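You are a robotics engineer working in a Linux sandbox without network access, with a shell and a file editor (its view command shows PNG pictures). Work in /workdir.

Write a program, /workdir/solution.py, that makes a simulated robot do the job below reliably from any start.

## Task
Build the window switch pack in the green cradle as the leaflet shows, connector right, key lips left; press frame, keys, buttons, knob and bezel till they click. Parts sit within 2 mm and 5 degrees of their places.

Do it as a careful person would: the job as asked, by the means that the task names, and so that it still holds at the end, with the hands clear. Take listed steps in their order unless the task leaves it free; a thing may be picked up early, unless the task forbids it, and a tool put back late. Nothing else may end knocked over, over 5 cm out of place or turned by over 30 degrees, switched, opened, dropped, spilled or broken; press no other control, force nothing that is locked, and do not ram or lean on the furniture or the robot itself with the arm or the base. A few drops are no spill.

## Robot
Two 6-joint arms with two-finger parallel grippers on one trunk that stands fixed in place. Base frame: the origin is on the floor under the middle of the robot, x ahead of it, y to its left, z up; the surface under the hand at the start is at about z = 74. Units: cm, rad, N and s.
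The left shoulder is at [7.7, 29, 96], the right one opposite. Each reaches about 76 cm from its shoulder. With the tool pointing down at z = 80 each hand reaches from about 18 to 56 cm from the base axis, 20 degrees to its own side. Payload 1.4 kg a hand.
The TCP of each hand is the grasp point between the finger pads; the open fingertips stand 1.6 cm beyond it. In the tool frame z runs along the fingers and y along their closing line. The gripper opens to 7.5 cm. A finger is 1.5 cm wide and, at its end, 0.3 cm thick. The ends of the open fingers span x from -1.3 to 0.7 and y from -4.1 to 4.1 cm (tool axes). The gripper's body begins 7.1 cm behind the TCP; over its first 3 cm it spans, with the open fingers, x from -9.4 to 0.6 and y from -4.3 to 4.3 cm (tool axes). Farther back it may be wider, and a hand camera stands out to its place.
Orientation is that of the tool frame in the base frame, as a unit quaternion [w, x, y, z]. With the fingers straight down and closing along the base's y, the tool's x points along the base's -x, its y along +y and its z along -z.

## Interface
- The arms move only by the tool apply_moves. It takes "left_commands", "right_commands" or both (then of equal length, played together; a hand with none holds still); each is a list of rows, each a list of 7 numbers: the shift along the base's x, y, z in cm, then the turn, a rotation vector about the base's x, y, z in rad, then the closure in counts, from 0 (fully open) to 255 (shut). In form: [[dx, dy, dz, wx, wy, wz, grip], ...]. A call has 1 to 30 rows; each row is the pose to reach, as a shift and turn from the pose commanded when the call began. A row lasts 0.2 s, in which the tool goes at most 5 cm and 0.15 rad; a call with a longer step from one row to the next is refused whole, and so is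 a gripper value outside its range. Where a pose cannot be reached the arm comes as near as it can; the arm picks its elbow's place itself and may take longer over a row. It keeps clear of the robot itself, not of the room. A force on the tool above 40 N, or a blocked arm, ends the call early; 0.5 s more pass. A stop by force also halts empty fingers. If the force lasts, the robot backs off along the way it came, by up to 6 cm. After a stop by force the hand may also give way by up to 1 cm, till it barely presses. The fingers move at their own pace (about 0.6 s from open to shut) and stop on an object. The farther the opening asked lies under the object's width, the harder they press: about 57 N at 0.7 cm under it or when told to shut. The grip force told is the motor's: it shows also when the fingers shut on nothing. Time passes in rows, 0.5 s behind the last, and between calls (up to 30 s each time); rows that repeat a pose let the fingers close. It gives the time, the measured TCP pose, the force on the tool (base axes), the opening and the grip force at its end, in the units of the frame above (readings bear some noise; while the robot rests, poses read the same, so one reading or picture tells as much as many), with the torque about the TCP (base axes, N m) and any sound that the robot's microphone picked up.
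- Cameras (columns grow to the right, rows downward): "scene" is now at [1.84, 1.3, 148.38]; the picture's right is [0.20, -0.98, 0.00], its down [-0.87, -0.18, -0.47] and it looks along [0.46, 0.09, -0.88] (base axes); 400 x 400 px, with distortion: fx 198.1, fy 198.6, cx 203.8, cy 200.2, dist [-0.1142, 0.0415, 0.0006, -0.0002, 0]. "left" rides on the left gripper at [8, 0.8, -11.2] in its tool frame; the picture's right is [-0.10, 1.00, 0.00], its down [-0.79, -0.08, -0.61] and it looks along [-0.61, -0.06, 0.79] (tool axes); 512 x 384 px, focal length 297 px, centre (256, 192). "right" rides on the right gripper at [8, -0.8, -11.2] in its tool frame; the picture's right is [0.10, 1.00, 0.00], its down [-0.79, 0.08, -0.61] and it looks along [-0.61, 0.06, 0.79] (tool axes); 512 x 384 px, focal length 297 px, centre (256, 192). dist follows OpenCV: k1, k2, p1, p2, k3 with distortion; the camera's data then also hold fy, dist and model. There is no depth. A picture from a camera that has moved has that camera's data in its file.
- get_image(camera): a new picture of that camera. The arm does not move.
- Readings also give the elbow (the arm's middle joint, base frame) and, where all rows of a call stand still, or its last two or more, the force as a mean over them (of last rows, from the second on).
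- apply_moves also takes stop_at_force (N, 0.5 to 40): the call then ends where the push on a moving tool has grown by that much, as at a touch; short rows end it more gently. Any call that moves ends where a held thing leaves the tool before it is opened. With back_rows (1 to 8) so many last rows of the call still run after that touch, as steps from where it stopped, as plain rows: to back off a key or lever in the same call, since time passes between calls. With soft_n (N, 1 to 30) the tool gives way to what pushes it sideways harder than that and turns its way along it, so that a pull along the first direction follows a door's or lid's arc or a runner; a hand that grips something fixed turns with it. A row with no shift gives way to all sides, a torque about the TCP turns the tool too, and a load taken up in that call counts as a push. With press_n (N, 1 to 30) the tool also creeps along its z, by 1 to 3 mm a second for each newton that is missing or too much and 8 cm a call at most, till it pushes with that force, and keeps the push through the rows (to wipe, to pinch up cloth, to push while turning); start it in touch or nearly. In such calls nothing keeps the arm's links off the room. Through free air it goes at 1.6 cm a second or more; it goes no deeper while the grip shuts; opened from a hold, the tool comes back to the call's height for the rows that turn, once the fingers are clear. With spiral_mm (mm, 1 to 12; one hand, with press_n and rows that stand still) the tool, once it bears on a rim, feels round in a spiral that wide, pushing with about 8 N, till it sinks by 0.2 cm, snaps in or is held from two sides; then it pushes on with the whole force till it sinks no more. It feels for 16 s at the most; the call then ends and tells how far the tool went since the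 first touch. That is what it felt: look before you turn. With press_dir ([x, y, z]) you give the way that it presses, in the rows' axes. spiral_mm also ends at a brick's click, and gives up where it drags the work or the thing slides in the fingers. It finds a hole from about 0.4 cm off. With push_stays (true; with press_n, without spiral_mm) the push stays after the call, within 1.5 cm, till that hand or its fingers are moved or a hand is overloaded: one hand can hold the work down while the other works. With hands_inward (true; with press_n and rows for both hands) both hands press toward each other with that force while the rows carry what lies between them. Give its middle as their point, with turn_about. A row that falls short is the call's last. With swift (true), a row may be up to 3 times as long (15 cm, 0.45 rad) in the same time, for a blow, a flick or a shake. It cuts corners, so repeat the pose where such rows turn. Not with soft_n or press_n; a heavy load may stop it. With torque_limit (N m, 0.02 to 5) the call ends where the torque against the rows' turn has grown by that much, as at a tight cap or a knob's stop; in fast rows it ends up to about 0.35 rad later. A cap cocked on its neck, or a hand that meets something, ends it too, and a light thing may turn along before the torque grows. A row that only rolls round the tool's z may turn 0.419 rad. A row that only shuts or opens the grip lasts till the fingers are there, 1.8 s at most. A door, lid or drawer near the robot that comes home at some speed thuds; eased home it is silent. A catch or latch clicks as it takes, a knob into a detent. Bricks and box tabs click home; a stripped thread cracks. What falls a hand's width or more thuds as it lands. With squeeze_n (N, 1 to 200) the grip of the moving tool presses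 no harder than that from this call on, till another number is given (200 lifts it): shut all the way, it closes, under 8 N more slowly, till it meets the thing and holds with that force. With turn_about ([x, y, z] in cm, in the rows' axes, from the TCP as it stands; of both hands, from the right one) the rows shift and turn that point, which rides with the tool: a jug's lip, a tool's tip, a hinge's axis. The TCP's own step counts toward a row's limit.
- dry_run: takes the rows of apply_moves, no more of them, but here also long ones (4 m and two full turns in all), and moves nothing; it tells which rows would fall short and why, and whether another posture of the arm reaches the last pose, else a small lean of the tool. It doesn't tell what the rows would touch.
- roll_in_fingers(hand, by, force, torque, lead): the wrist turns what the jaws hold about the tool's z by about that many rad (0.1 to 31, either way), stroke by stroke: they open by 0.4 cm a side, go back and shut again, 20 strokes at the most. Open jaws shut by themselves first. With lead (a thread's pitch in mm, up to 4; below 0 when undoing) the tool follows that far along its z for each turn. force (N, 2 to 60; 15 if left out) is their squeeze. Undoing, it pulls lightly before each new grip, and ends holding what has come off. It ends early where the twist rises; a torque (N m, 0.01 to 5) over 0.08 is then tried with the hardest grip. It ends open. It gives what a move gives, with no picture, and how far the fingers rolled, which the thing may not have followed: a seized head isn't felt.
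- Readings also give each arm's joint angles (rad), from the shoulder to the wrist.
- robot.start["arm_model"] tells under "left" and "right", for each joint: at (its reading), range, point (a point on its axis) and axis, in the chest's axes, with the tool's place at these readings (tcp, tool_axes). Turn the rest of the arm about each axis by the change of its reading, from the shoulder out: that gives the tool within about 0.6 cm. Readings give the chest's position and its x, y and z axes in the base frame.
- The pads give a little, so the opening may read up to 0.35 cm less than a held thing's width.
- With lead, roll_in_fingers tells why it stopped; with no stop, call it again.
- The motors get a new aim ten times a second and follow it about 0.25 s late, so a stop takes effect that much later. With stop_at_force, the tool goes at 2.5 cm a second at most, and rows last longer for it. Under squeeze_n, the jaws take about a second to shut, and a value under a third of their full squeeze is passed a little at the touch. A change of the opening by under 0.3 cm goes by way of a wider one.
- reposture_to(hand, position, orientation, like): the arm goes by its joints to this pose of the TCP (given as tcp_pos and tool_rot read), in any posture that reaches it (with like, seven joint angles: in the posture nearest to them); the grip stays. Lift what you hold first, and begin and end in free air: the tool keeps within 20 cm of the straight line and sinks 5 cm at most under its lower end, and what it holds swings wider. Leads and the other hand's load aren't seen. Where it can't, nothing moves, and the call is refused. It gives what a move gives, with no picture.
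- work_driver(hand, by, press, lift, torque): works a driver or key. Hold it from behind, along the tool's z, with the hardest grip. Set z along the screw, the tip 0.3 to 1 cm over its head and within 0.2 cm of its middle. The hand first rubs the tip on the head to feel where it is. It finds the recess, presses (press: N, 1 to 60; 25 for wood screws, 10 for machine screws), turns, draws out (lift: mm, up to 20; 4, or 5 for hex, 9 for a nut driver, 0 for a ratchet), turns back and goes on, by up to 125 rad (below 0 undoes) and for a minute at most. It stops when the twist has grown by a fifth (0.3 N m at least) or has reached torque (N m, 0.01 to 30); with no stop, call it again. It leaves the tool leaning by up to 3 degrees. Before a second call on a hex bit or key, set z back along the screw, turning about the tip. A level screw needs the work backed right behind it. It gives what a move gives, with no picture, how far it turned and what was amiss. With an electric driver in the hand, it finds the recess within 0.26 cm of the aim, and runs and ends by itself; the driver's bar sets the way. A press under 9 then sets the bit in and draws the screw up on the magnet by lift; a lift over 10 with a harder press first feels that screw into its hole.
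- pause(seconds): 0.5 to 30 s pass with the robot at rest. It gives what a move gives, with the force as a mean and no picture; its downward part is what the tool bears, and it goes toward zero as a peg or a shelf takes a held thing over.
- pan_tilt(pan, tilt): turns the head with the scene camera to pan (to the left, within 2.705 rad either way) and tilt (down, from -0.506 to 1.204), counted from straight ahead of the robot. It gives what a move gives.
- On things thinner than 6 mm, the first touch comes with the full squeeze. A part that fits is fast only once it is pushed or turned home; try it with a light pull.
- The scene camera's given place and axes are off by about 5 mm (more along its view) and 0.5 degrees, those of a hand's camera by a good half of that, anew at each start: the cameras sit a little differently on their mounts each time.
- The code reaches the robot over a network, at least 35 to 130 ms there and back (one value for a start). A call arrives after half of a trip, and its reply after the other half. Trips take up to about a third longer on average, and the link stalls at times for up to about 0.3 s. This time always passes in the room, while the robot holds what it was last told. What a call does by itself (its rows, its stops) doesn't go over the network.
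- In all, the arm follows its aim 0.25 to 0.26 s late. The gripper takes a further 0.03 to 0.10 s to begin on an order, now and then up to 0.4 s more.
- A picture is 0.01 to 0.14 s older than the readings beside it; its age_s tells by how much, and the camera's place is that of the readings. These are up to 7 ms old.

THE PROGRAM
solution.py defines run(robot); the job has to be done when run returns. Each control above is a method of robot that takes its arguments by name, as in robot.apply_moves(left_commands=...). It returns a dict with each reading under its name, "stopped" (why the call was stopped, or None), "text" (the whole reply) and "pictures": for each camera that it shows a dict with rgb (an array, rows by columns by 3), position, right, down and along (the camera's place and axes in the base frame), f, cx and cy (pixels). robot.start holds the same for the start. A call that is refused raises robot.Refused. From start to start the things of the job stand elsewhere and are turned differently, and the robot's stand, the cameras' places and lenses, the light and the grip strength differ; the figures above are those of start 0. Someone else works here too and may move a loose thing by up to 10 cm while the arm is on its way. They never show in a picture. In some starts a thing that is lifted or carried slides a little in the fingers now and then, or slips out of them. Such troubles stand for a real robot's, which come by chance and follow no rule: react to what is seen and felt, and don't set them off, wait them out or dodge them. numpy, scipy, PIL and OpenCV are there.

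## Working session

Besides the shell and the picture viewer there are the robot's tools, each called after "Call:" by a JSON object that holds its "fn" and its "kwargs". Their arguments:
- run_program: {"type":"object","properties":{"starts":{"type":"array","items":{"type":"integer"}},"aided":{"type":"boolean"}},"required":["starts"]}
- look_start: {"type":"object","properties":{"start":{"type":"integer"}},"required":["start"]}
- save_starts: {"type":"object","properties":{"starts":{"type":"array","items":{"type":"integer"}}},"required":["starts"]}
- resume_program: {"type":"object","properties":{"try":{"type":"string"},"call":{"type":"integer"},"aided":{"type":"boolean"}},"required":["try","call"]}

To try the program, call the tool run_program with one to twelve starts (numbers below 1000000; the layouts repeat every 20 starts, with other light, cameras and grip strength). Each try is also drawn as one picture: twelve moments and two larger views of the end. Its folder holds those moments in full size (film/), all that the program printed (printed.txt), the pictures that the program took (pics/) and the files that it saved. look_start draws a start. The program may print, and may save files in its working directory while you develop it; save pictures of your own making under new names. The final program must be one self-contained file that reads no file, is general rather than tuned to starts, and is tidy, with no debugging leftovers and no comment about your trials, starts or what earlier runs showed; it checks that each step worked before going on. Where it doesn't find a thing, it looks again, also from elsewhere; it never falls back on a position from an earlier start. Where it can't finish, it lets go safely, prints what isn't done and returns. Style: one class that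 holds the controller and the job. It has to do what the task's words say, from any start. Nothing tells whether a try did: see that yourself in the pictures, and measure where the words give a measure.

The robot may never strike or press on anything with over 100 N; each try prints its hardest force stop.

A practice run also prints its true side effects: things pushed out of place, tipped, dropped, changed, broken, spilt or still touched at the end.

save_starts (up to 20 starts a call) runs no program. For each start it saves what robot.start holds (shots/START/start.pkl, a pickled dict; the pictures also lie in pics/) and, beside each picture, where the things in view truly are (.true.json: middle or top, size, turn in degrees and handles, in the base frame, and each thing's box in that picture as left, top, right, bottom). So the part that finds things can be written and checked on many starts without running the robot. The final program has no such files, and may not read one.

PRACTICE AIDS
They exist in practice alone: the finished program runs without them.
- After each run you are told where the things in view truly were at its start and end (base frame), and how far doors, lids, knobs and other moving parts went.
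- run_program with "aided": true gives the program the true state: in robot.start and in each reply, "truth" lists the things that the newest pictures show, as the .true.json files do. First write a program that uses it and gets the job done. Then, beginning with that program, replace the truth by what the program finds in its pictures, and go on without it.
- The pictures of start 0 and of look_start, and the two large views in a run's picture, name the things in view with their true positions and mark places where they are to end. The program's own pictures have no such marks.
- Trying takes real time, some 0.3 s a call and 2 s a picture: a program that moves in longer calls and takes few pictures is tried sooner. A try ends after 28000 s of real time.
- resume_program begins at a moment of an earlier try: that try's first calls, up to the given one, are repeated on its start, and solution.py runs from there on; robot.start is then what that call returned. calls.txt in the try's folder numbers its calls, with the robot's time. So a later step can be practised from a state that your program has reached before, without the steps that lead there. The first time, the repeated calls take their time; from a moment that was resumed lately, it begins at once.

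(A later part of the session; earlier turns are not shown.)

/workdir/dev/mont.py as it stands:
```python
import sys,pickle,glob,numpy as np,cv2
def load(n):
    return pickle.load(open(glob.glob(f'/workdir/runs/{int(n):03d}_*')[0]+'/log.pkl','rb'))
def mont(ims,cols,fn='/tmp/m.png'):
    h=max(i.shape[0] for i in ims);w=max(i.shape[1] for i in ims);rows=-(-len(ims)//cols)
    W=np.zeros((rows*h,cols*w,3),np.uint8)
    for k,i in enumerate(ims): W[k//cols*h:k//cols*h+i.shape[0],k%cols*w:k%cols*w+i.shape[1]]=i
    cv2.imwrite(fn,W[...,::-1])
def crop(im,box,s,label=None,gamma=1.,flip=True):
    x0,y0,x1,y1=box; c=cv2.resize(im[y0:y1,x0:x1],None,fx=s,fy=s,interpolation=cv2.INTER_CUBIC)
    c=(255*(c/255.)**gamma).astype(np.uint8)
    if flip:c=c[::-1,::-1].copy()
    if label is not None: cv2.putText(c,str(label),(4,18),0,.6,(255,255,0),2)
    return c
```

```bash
        """Turns a nearly symmetric thing by half a turn if the picture's colours say so."""
        twin = Record(**vars(thing))
        twin.local = twin.prior = thing.local @ pose(turn=(0, 0, np.pi))
        middle = moved(world(thing), (0, 0, thing.shape.high[2] / 2))
        surprise = norm(tints(view.image) - tints(np.float32(MAT))) * view.usable
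        if colour_gain(view, surprise, twin, middle)[0] > colour_gain(view, surprise, thing, middle)[0] + 0.004:
            thing.local = thing.prior = twin.local
        return thing

    def spot_small(self, view):
        surprise, depth = surprises(view, view.scene)
        covered = np.zeros(surprise.shape, bool)
        for kinds, pixel, radius in colour_patches(view, surprise):
            kinds = [kind for kind in kinds if kind in self.missing()]
            middle = on_plane(view, pixel, TABLE + 0.8)
            distance = norm(middle - world(view)[:3, 3])
            beyond = np.abs(moved(inverse(self.bench.local), middle)[:2] - self.mat.mean(0)) - np.ptp(self.mat, axis=0) / 2
            size = radius * distance / view.focal
            if not kinds or covered[int(pixel[1]), int(pixel[0])] or distance > 42 or beyond.max() > 3 or not 0.2 + 0.15 * (kinds != ["pusher"]) < size < 2:
                continue
            thing = self.identify(view, surprise, kinds, middle)
            if thing:
                self.things.append(thing)
                view.scene.append(thing)
                covered |= silhouettes(view, [thing], 2)
                surprise = surprise * ~covered

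    def identify(self, view, surprise, kinds, middle):
        """The small part, and the way it lies, that explains the picture best around a point; None if none does."""
        best = None
        for tumbled in (False, True):
            guesses = []
            for kind in kinds:
                for lie, period in LIES[kind.split()[-1]][tumbled:None if tumbled else 1]:
                    for yaw in np.radians(np.arange(0, period, 15)):
                        place = resting(kind, rotation((0, 0, yaw)) @ lie, (*middle[:2], TABLE))
                        gain, _, shift = colour_gain(view, surprise, self.new_thing(kind, place), middle, 8)
                        guesses.append((gain, kind, pose(shift) @ place))
            for _, kind, place in sorted(guesses, key=lambda guess: -guess[0])[:2 + 2 * len(kinds)]:
                thing = self.refine(view, self.new_thing(kind, place, leeway(place, 0.25, 0.2)), (3, 2, 1.5))
                gain, error, _ = colour_gain(view, surprise, thing, moved(world(thing), (thing.shape.low + thing.shape.high) / 2))
                thing.merit = gain * (0.5 + thing.share) * (0.9 if tumbled else 1)
                whole = sample(view.usable, project(view, moved(world(thing), box_corners(thing.shape)))[0]).mean()
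                thing.error = error
                if thing.share > 0.5 and error < 0.16 and whole > 0.8 and gain > 0.15 and (best is None or thing.merit > best.merit):
                    best = thing
            if best and best.share > 0.85:
                break
        return best

    def view_point(self, point, distances=(30, 34), arms=None, avoid=None):
        """Brings a hand's camera over a point, looking down as steeply as it can, and returns that arm."""
        options = []
        for arm in arms or [arm for arm in self.arms if not arm.held]:
            tools = self.vantages(arm, point, distances, [(256, 85)], (-20, -10, 0, 10, 20, 30, 40))
            if len(tools):
                joints = self.reach(arm, tools)[0]
                sights = unit(carried(tools, arm.mount.local[None, :3, 3])[:, 0] - point)
                cost = 3 * np.arccos(sights[:, 2]) + 0.6 * np.abs(joints[:, 5]) + 0.4 * np.abs(joints - arm.joints).max(1)
                cost += 0.5 * (self.clearance(arm, tools) < 1)
                for sight in avoid or []:
                    cost += 3 * np.exp(-(norm(sights - sight) / 0.35) ** 2)
                options.append((cost.min(), arm, tools[cost.argmin()], sights[cost.argmin()]))
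        if not options:
            return None
        _, arm, tool, sight = min(options, key=lambda option: option[0])
        if avoid is not None:
            avoid.append(sight)
        arm.opening = (6, 3, 5, NARROW)[min(len(arm.views), 3)]
        self.travel(arm, tool)
        return arm

    def calibrate_arms(self):
        """Shows the cradle to each hand's camera from three sides."""
        for arm in self.arms:
            sights, good = [], 0
            for distances in [(22, 26), (17, 20, 24), (20, 24, 28)] * 2:
                if good < 3 and self.view_point(moved(self.bench.local, (0, -1, PLATE)), distances, [arm], sights):
                    kept = len(self.sightings)
                    view, = self.look([arm], [self.cradle])
                    if self.cradle.share > 0.7:
                        good += 1
                    else:
                        del self.sightings[kept:]
                        self.calibrate()
            if not good:
                raise Setback(f"the {arm.name} hand's camera does not find the cradle")

    def search(self, done, near=None, rounds=3):
        """Looks over the mat, piece by piece and in each round from another side, until done() holds."""
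        low, high = self.mat
        spots = [low + (high - low) * (x, 0) + (0, y) for x in (0.17, 0.5, 0.82) for y in (12, 32)]
        spots = [(moved(self.bench.local, (*spot, 1)), []) for spot in spots]
        if near is not None:
            spots = [(near, [])] + sorted(spots, key=lambda spot: norm(spot[0] - near))
        for round_number, (point, sights) in itertools.product(range(rounds), spots):
            if done():
                break
            arm = self.view_point(point + (*self.random.uniform(-4, 4, 2) * (round_number > 0), 0), avoid=sights)
            if arm:
                self.take_stock(*self.look([arm]))
        return done()
E
sed -i 's/^CRUISE = TABLE + 5.5/CRUISE = TABLE + 5.5\nHAND_SIGMA = np.array([0.06, 0.06, 0.06, 0.003, 0.003, 0.003])  # how far a calibrated hand strays from its readings/' src/f_move.py
cat >> tap.py <<'E'
NAMES={'dark grey housing':'housing','green circuit board':'board','silicone key pad':'pad','white guide frame':'frame','grey trim bezel':'bezel','orange pusher':'pusher','silver window key':'silver key','black window key':'black key','red push button':'red button','green push button':'green button','blue push button':'blue button','black mirror knob':'knob'}
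def mm(a,b): return (offset(a,b)*[10,10,10,57.3,57.3,57.3]).round(1)
def desc(t): return f"{t.kind}@{t.local[:3,3].round(1)}{np.degrees(heading(t.local)):.0f}/{np.degrees(np.arccos(np.clip(t.local[2,2],-1,1))):.0f} s{t.share:.2f}x{t.count:.0f}"
class Dev(SwitchPackBuilder):
    def snapshot(s,tag,views):
        s.robot.mark(tag,n=s.robot.n,cams=[world(v) for v in views],bench=s.bench.local,mat=s.mat,leaflet=s.room[1].local,things=[dict(kind=t.kind,pose=world(t),share=t.share,count=t.count,sigma=t.sigma,held=t.parent is not s.bench,built=t.step is not None) for t in s.things],
            arms=[dict(hand=a.hand.local,mount=a.mount.local,gap=a.gap if a.held else a.opening,zero=a.zero,joints=a.joints) for a in s.arms])
    def look(s,arms,focus=()):
        t=time.process_time(); v=super().look(arms,focus); s.snapshot('look',v)
        L(f' look#{s.robot.n} t={s.robot.t} cpu={time.process_time()-t:.1f}',*[f'{a.name[0]}{mm(np.eye(4),a.trim)}' for a in arms],' '.join(f"{'*'*among(t,focus)}{t.kind[:3]}{t.share:.2f}" for t in s.things if t.count)); return v
    def take_stock(s,view):
        t=time.process_time(); old=list(s.things); super().take_stock(view); s.snapshot('stock',[view])
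        for x in old:
            if not among(x,s.things): L('   - lost',desc(x))
        for x in s.things:
            if not among(x,old): L('   + new',desc(x),f"e{getattr(x,'error',0):.2f} m{getattr(x,'merit',0):.2f}")
        if time.process_time()-t>.2: L(f'   stock cpu={time.process_time()-t:.1f}')
E
cat > e9.py <<'E'
def run(robot):
    t=Tap(robot); b=Dev(t)
    try:
        b.find_bench(); L(b.bench.local[:2,3],b.mat.ravel(),b.room[1].local[:2,3]); b.calibrate_arms()
        b.search(lambda:False,rounds=2); L('missing',b.missing()); print(b.missing())
        arm=b.view_point(moved(world(b.room[1]),(11,0,6)),(24,28,32),avoid=[np.array([0,0,1.])]); t.get_image(camera=arm.name)
    except Exception: L(traceback.format_exc()); print('EXC')
E
cat src/*.py tap.py e9.py > ../solution.py
cat > fake.py <<'E'
"offline check of perception on the pictures of run 010"
from lib import *
os.chdir('/tmp');exec(open('/workdir/dev/tap.py').read());L=print
C=calls(rundir(10,int(sys.argv[1])))
class R:
    start=C[0][2];n=0;t=0
    def mark(s,*a,**k):pass
    def get_image(s,camera): return s.next
r=R();b=Dev(r);b.withdraw=lambda a:0;I=[i for i,c in enumerate(C) if c[0]=='get_image']
b.note(C[I[0]-1][2]);r.next=C[I[0]][2];b.find_bench()
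for k,i in enumerate([I[x] for x in (4,11,1,43,50,40,3,5,9,45,47)]):
    m=C[i-1][1];b.note(C[i-2][2]);arm=b.arms[m['arm']=='right'];arm.opening=round(m['gap']/.6)*.6;arm.lead=m['last']['lead'];r.next=C[i][2]
    v,=b.look([arm],[b.cradle])
    if k>5:b.take_stock(v)
print(b.missing())
E
python3 fake.py 0
```

```text
 look#0 t=0 cpu=0.1 l[ 0.  0.  0.  0. -0. -0.] *cra0.87
 look#0 t=0 cpu=0.1 l[-0.2  0.1  0.3  0.   0.1 -0.1] *cra0.86
 look#0 t=0 cpu=0.1 l[-0.5 -0.3 -0.5 -0.1 -0.1 -0.5] *cra0.83
 look#0 t=0 cpu=0.1 r[-0.2 -0.3 -0.  -0.1  0.1 -0. ] *cra0.88
 look#0 t=0 cpu=0.1 r[ 0.3 -1.1  0.7 -0.1  0.2  0. ] *cra0.84
 look#0 t=0 cpu=0.1 r[ 0.6 -1.3  1.2 -0.  -0.1 -0.1] *cra0.88
 look#0 t=0 cpu=0.1 l[-2.3 -1.   2.5 -0.5  0.1 -1. ] *cra0.86
   + new pad@[-18.6  -8.3   1.2]-4/1 s0.98x69 e0.00 m0.00
   + new rack@[ -0.  -10.2   0. ]180/0 s0.94x87 e0.00 m0.00
   + new blue button@[ -6.8 -17.8  -0. ]65/0 s0.99x32 e0.10 m0.85
   stock cpu=12.6
 look#0 t=0 cpu=0.1 l[-0.8  0.7  0.9  0.  -0.2 -0.6] *cra0.88 rac1.00
   + new housing@[-10.8   8.9  -0.3]-5/1 s0.99x181 e0.00 m0.00
   stock cpu=11.0
 look#0 t=0 cpu=0.1 l[-1.3  0.   0.8  0.1  0.  -0.7] *cra0.89 rac1.00 hou0.99
   + new board@[-20.6   1.5   1. ]-2/1 s0.85x94 e0.00 m0.00
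   + new green button@[-14.1   1.4  -0. ]89/0 s0.55x26 e0.14 m0.42
   + new silver key@[ 6.9  7.3 -0. ]-14/0 s0.92x63 e0.12 m2.31
   stock cpu=15.5
 look#0 t=0 cpu=0.2 r[-0.4 -0.3  0.  -0.1  0.   0. ] *cra0.91 pad0.93 rac0.98 blu0.88 hou0.96 boa0.46 sil0.92
   + new silver key@[12.6 -0.3  1.8]-110/180 s0.70x44 e0.15 m1.15
   stock cpu=8.0
 look#0 t=0 cpu=0.2 r[-0.5  0.1  0.5 -0.2 -0.2 -0. ] *cra0.92 pad0.98 rac0.98 hou0.98 boa0.64 gre0.59 sil0.88 sil0.69
   + new black key@[16.3 -4.1 -0. ]-30/0 s0.86x54 e0.15 m1.66
   + new knob@[13.5 -0.3  0.7]-13/90 s0.88x11 e0.09 m0.25
   stock cpu=7.1
['rails', 'rest', 'frame', 'pusher', 'pusher', 'pusher', 'pusher', 'black key', 'red button', 'bezel']
```

```bash
cd /workdir/dev; ls; wc -l src/*.py tap.py lib.py e9.py
```

```text
base0.py
base1.py
bundle.py
e1.py
e2.py
e3.py
e4.py
e5.py
e6.py
e7.py
e8.py
e9.py
fake.py
fing.py
k1.pkl
k1.py
k10.py
k11.py
k2.py
k3.py
k4.pkl
k4.py
k5.py
k6.py
k7.py
k8.py
k9.py
kin0.py
lib.py
m1.py
m2.py
m3.py
m4.py
meas.py
models.py
mont.py
obs.pkl
rect0.py
src
t1.py
t2.py
tap.py
  149 src/a_geo.py
  174 src/b_shapes.py
  190 src/c_vis.py
  195 src/d_find.py
  114 src/e_kin.py
  216 src/f_move.py
  300 src/g_see.py
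   40 tap.py
   29 lib.py
    7 e9.py
 1414 total
```

```bash
cd /workdir/dev; cat src/a_geo.py src/b_shapes.py
```

```text
"""Builds the window switch pack in its cradle.

Lengths are in cm, angles in rad unless a name or a comment says degrees. A pose is a 4 x 4 matrix. A part's own frame
has x toward the connector, y toward the pins and z up, with the origin in the middle of its underside.
"""
import itertools
from types import SimpleNamespace as Record

import cv2
import numpy as np
from numpy.lib.stride_tricks import sliding_window_view
from scipy import ndimage


# ---------------------------------------------------------------------------------------------------------- poses

def rotation(vector):
    return cv2.Rodrigues(np.array(vector, float))[0]


def rotvec(matrix):
    """Rotation vector of a rotation matrix, exact for tiny angles too."""
    half = np.array([matrix[2, 1] - matrix[1, 2], matrix[0, 2] - matrix[2, 0], matrix[1, 0] - matrix[0, 1]]) / 2
    sine, cosine = np.sqrt(half @ half), (np.trace(matrix) - 1) / 2
    if sine > 1e-6:
        return half * np.arctan2(sine, cosine) / sine
    return half if cosine > 0 else cv2.Rodrigues(np.array(matrix))[0].ravel()


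def pose(position=(0, 0, 0), turn=(0, 0, 0)):
    """Pose from a position and a rotation vector or matrix."""
    result = np.eye(4)
    result[:3, :3] = rotation(turn) if np.ndim(turn) == 1 else turn
    result[:3, 3] = position
    return result


def inverse(a):
    return pose(-a[:3, 3] @ a[:3, :3], a[:3, :3].T)


def moved(a, points):
    return np.asarray(points) @ a[:3, :3].T + a[:3, 3]


def carried(poses, points):
    """Like moved, for many poses at once."""
    return points @ np.swapaxes(poses[..., :3, :3], -1, -2) + poses[..., None, :3, 3]


def offset(a, b):
    """Shift and turn that lead from pose a to pose b, in the axes of a."""
    return np.concatenate([(b[:3, 3] - a[:3, 3]) @ a[:3, :3], rotvec(a[:3, :3].T @ b[:3, :3])])


def raised(a, height):
    return pose((0, 0, height)) @ a


def heading(a):
    return np.arctan2(a[1, 0], a[0, 0])


def norm(vectors):
    return np.linalg.norm(vectors, axis=-1)


def unit(vectors):
    return vectors / (norm(vectors)[..., None] + 1e-12)


def squared_up(matrix):
    left, _, right = np.linalg.svd(matrix)
    return left @ right


def quaternion_matrix(quaternion):
    vector = np.array(quaternion[1:], float)
    return rotation(unit(vector) * 2 * np.arctan2(norm(vector), quaternion[0]))


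def node(local, parent=None, shape=None, sigma=None, **more):
    """A rigid thing, placed relative to its parent. With sigma (3 shifts, 3 turns) pictures may correct its pose."""
    return Record(local=local, prior=local, parent=parent, shape=shape, sigma=sigma, **more)


def world(thing):
    return thing.local if thing.parent is None else world(thing.parent) @ thing.local


def lineage(thing):
    return [] if thing is None else [thing] + lineage(thing.parent)


def among(thing, things):
    return any(thing is other for other in things)


# --------------------------------------------------------------------------------------------------------- shapes

def solid(lower, upper, colour, probed=True):
    """Convex solid between two rings of points. The edges of a probed one are looked for in pictures."""
    lower, upper = np.array(lower, float), np.array(upper, float)
    corners = np.vstack([lower, upper])
    pairs = [(i, (i + 1) % len(lower)) for i in range(len(lower))]
    faces = [lower, upper] + [np.array([lower[i], lower[j], upper[j], upper[i]]) for i, j in pairs]
    normals = unit(np.array([np.cross(face, np.roll(face, -1, 0)).sum(0) for face in faces]))
    centres = np.array([face.mean(0) for face in faces])
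    normals *= np.sign(((centres - corners.mean(0)) * normals).sum(1))[:, None]
    edges = [(upper[i], upper[j]) for i, j in pairs]
    if norm(upper[0] - lower[0]) > 0.03:
        edges += [(lower[i], lower[j]) for i, j in pairs] + list(zip(lower, upper))
    return Record(corners=corners, normals=normals, levels=(normals * centres).sum(1),
                  colour=np.array(colour, np.float32), edges=edges if probed else [])


def prism(outline, z0, z1, colour, probed=True):
    return solid([(x, y, z0) for x, y in outline], [(x, y, z1) for x, y in outline], colour, probed)


def block(x0, x1, y0, y1, z0, z1, colour, probed=True):
    return prism([(x0, y0), (x1, y0), (x1, y1), (x0, y1)], z0, z1, colour, probed)


def slab(half_x, half_y, z0, z1, colour, x=0.0, y=0.0, probed=True):
    return block(x - half_x, x + half_x, y - half_y, y + half_y, z0, z1, colour, probed)


def disc(x, y, radius, z0, z1, colour, sides=10, probed=True):
    angles = np.arange(sides) * 2 * np.pi / sides
    radius *= 2 / (1 + np.cos(np.pi / sides))
    return prism(np.c_[x + radius * np.cos(angles), y + radius * np.sin(angles)], z0, z1, colour, probed)


def shape_of(solids, piece=0.45):
    """Joins solids, and cuts their edges into the short pieces that are looked for in pictures."""
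    starts, steps = [np.zeros((0, 3))], [np.zeros((0, 3))]
    for a, b in (edge for part in solids for edge in part.edges):
        count = max(1, round(norm(b - a) / piece))
        starts.append(a + (np.arange(count)[:, None] + 0.5) / count * (b - a))
        steps.append(np.tile((b - a) / count, (count, 1)))
    corners = np.vstack([part.corners for part in solids])
    return Record(solids=solids, mids=np.vstack(starts), spans=np.vstack(steps), low=corners.min(0),
                  high=corners.max(0))



def box_corners(shape):
    return np.array(list(itertools.product(*zip(shape.low, shape.high))))

# ------------------------------------------------------------------------------------------- the parts of the job

TABLE = 74.0
PLATE = 0.7
MAT = (80, 160, 205)
BOTH = (1, -1)
CORNERS = list(itertools.product(BOTH, BOTH))
KEY_COLUMN, BUTTON_COLUMN, ROW = 2.1, 5.8, 1.2
PINS = [(4.2, 1.4), (-4.2, 1.4)]


def cradle_shape():
    def wall(x0, x1, y0, y1, cut_x, cut_y):
        foot = [(x0, y0), (x1, y0), (x1, y1), (x0, y1)]
        top = [(x0 + cut_x, y0 + cut_y), (x1, y0 + cut_y), (x1, y1), (x0 + cut_x, y1)]
        green = (55, 115, 65)
        return [prism(foot, 0, 0.45, green), solid([(*p, 0.45) for p in foot], [(*p, 0.62) for p in top], green)]

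    solids = [block(-8.41, 9.24, -4.83, 4.83, -PLATE, 0, (125, 125, 125)),
              block(-3.13, 3.13, -4.58, -3.64, 0, 0.02, (210, 210, 200)), *wall(-7.5, -8.08, -3.14, 3.14, -0.12, 0)]
    for sy in BOTH:
        solids += wall(7.5, 8.08, sy * 1.27, sy * 3.14, 0.12, 0)
    for sx, sy in CORNERS:
        solids += wall(sx * 4.03, sx * 7.5, sy * 2.56, sy * 3.14, 0, sy * 0.12)
        solids.append(disc(0.38 + sx * 7.85, sy * 4.02, 0.38, 0.08, 0.18, (185, 185, 180)))
    return shape_of(solids)


def rack_shape():
    holes = [slab(0.47, 0.47, 0.85, 0.855, (70, 70, 70), x) for x in (-6, -2, 2, 6)]
    return shape_of([slab(7.63, 1.42, 0, 0.85, (185, 187, 187))] + holes)


def rails_shape():
    return shape_of([slab(6.2, 6.55, 0, 0.3, (110, 110, 110))] + [slab(0.4, 6.55, 0.3, 1.27, (185, 187, 187), s * 5.2) for s in BOTH])


def rest_shape():
    return shape_of([slab(5.7, 2.4, 0, 0.3, (110, 110, 110))] + [slab(0.5, 2.4, 0.3, 0.97, (185, 187, 187), s * 5.2) for s in BOTH])


def housing_shape():
    grey = (60, 58, 60)
    solids = [slab(7.45, 2.5, 0, 0.42, grey), block(7.45, 8.88, -1.12, 1.12, 0, 0.84, (200, 197, 187))]
    solids += [block(sx * 7.29, sx * 7.45, -2.5, 2.5, 0.42, 1.04, grey) for sx in BOTH]
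    solids += [block(sx * 1.52, sx * 7.29, sy * 2.34, sy * 2.5, 0.42, 1.04, grey) for sx, sy in CORNERS]
    return shape_of(solids + [disc(x, y, 0.15, 0.42, 1.75, grey, 6, False) for x, y in PINS])


def board_shape():
    solids = [slab(7.1, 2.2, 0, 0.16, (35, 120, 55))]
    for x, y in PINS:
        solids += [disc(x, y, 0.39, 0.16, 0.165, (205, 210, 200)), disc(x, y, 0.23, 0.16, 0.17, (30, 30, 30), 8)]
    for (sx, sy), x in itertools.product(CORNERS, (KEY_COLUMN, BUTTON_COLUMN)):
        solids.append(disc(sx * x, sy * ROW, 0.425, 0.16, 0.165, (205, 170, 60)))
    return shape_of(solids)


def pad_shape():
    beige = (215, 207, 187)
    solids = [slab(7.11, 2.22, 0, 0.25, beige)] + [disc(x, y, 0.22, 0.25, 0.255, (40, 40, 40), 8) for x, y in PINS]
    for (sx, sy), x in itertools.product(CORNERS, (KEY_COLUMN, BUTTON_COLUMN)):
        solids.append(disc(sx * x, sy * ROW, 0.435, 0.25, 0.43, beige))
    return shape_of(solids)


def frame_shape():
    white = (225, 222, 210)
    solids = [slab(7.41, 2.52, 0.25, 0.5, white), slab(7.05, 2.15, 0, 0.25, white, probed=False)]
    solids += [disc(x, y, 0.22, 0.5, 0.505, (50, 50, 50), 8) for x, y in PINS]
    for sx, sy in CORNERS:
        post, socket = (sx * BUTTON_COLUMN, sy * ROW), (sx * KEY_COLUMN, sy * ROW)
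        solids += [slab(0.545, 0.545, 0.5, 0.87, white, *post), slab(0.28, 0.28, 0.87, 1.43, white, *post),
                   slab(0.84, 0.84, 0.5, 0.76, white, *socket), slab(0.625, 0.625, 0.76, 1.27, white, *socket),
                   slab(0.465, 0.465, 1.27, 1.275, (70, 70, 65), *socket)]
    return shape_of(solids)


def bezel_shape():
    grey = (78, 78, 82)
    solids = [block(-0.6, 0.6, -2.22, 2.22, 1.15, 1.46, grey)]
    for s in BOTH:
        solids += [block(s * 3.58, s * 4.96, -2.22, 2.22, 1.15, 1.46, grey),
                   block(s * 6.63, s * 7.8, -2.22, 2.22, 1.15, 1.46, grey),
                   block(-7.8, 7.8, s * 2.22, s * 2.87, 1.15, 1.46, grey),
                   block(-7.8, 7.8, s * 2.6, s * 2.87, 0, 1.15, grey), block(s * 7.55, s * 7.8, -2.6, 2.6, 0, 1.15, grey)]
    solids += [block(sx * 4.96, sx * 6.63, sy * 2.04, sy * 2.22, 1.15, 1.46, grey) for sx, sy in CORNERS]
    return shape_of(solids)


def pusher_shape():
    rings = [[(sx * half, sy * half, z) for sx, sy in ((1, 1), (-1, 1), (-1, -1), (1, -1))]
             for half, z in ((0.32, 0), (0.4, 0.08), (0.4, 1.92), (0.32, 2))]
    return shape_of([solid(a, b, (235, 135, 65)) for a, b in zip(rings, rings[1:])], 0.35)


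def key_shape(cap, mark):
    def on_cap(outline, lift):
        return [(x, y, 1.72 - 0.09 * x + lift) for x, y in outline]

    rim, arrow = [(-1.4, -0.92), (1.08, -0.92), (1.08, 0.92), (-1.4, 0.92)], [(-0.85, 0), (-0.26, -0.36), (-0.26, 0.36)]
    return shape_of([slab(1.1, 0.95, 0, 1.5, (32, 42, 50)), solid(on_cap(rim, -0.3), on_cap(rim, 0), cap),
                     solid(on_cap(arrow, 0), on_cap(arrow, 0.005), mark)], 0.35)


def button_shape(colour):
    return shape_of([slab(0.7, 0.7, 0, 1.48, colour)], 0.35)


def knob_shape():
    black = (35, 42, 48)
    return shape_of([disc(0, 0, 0.68, 0, 1.0, black, 14), disc(0, 0, 0.74, 1.0, 1.9, black, 14),
                     disc(0, 0, 0.57, 1.98, 2.0, (165, 165, 165), 12)], 0.35)


def finger_shape(side):
    def ring(up, inner, outer):
        back = -FINGER_HALF - 0.85 * up
        return [(x, side * y, FINGER_END - up) for x, y in ((FINGER_HALF, inner), (FINGER_HALF, outer), (back, outer), (back, inner))]

    rings = [ring(*section) for section in FINGER_SECTIONS]
    return shape_of([solid(a, b, (60, 62, 62), k < 2) for k, (a, b) in enumerate(zip(rings, rings[1:]))])


FINGER_END, FINGER_HALF = 1.4, 0.65
FINGER_SECTIONS = np.array([(0, -0.01, 0.268), (2.63, 0.065, 0.753), (6.46, 0.314, 2.33), (8.7, 0.32, 2.33)])
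FINGERS = [finger_shape(side) for side in BOTH]
FINGER_SKIN = np.array([(x, y, FINGER_END - up) for up in (0, 0.4, 0.8, 1.3, 2, 2.8, 4, 5.5)
                        for x in np.linspace(FINGER_HALF, -FINGER_HALF - 0.85 * up, int(3.6 + min(up, 3) * 1.4))
                        for y in (0, np.interp(up, FINGER_SECTIONS[:, 0], FINGER_SECTIONS[:, 2]))])
HAND_SPHERES = np.array([(x, y, -8.6, 3.2) for x in (-7, -2) for y in (-3.4, 3.4)]
                        + [(-4.4, 0, -13, 4), (-4.4, 0, -17, 4.5), (3, 0, -12.5, 2.2), (8.6, 0, -12, 3)])
PALM = shape_of([block(-9.4, 0.6, -4.3, 4.3, -9.6, -6.2, (60, 62, 62), False),
                 disc(-4.4, 0, 3, -20, -9.6, (60, 62, 62), 8, False)])
SHAPES = {
    "cradle": cradle_shape(), "rack": rack_shape(), "rails": rails_shape(), "rest": rest_shape(),
    "housing": housing_shape(), "board": board_shape(),
    "pad": pad_shape(), "frame": frame_shape(), "bezel": bezel_shape(), "pusher": pusher_shape(), "knob": knob_shape(),
    "silver key": key_shape((185, 188, 185), (25, 25, 25)), "black key": key_shape((45, 43, 42), (195, 195, 190)),
    "red button": button_shape((185, 50, 45)), "green button": button_shape((55, 145, 75)),
    "blue button": button_shape((55, 85, 175)),
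    "leaflet": shape_of([block(-21.5, 21.5, 0, 12, -1, 30, (205, 200, 188), False)]),
    "chest": shape_of([block(-12, 17, -38, 38, 86, 90, (60, 60, 60), False)]),
}

STANDS = ["rack", "rails", "rest"]
LONG = ["housing", "board", "pad", "frame", "bezel"]

# The leaflet's steps: the part, its place in the cradle, how far over that place it first meets something, how deep
# the fingers take it, and whether it clicks.
STEPS = [Record(kind=kind, seat=pose((x, y, PLATE + z)), entry=entry, bite=bite, clicks=clicks) for kind, x, y, z, entry, bite, clicks in [
    ("housing", 0, 0, 0, 0.62, 0.7, False),
    ("board", 0, 0, 0.42, 1.33, 0.55, False),
    ("pad", 0, 0, 0.58, 1.17, 0.6, False),
    ("frame", 0, 0, 0.79, 0.96, 0.6, True),
    *[("pusher", sx * KEY_COLUMN, sy * ROW, 1.0, 1.06, 0.7, False) for sx in (-1, 1) for sy in BOTH],
    *[("silver key", -KEY_COLUMN, sy * ROW, 1.55, 0.55, 0.75, True) for sy in BOTH],
    *[("black key", KEY_COLUMN, sy * ROW, 1.55, 0.55, 0.75, True) for sy in BOTH],
    ("red button", -BUTTON_COLUMN, -ROW, 1.66, 0.56, 0.8, True),
    ("knob", -BUTTON_COLUMN, ROW, 1.66, 0.56, 0.85, True),
    ("green button", BUTTON_COLUMN, -ROW, 1.66, 0.56, 0.8, True),
    ("blue button", BUTTON_COLUMN, ROW, 1.66, 0.56, 0.8, True),
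    ("bezel", 0, 0, 0.65, 1.6, 0.9, True),
]]

# The faces that a small part may lie on, as turns from upright, each with the angle (degrees) after which it looks the same.
ON_SIDE, ON_END, ON_TOP = rotation((np.pi / 2, 0, 0)), rotation((0, np.pi / 2, 0)), rotation((np.pi, 0, 0))
LIES = {
    "pusher": [(np.eye(3), 90), (ON_END, 180)],
    "knob": [(np.eye(3), 15), (ON_END, 360), (ON_TOP, 15)],
    "button": [(np.eye(3), 90), (ON_END, 360), (ON_TOP, 90)],
    "key": [(turn, 360) for turn in (np.eye(3), ON_SIDE, ON_SIDE.T, ON_END, ON_END.T, ON_TOP)],
}
```

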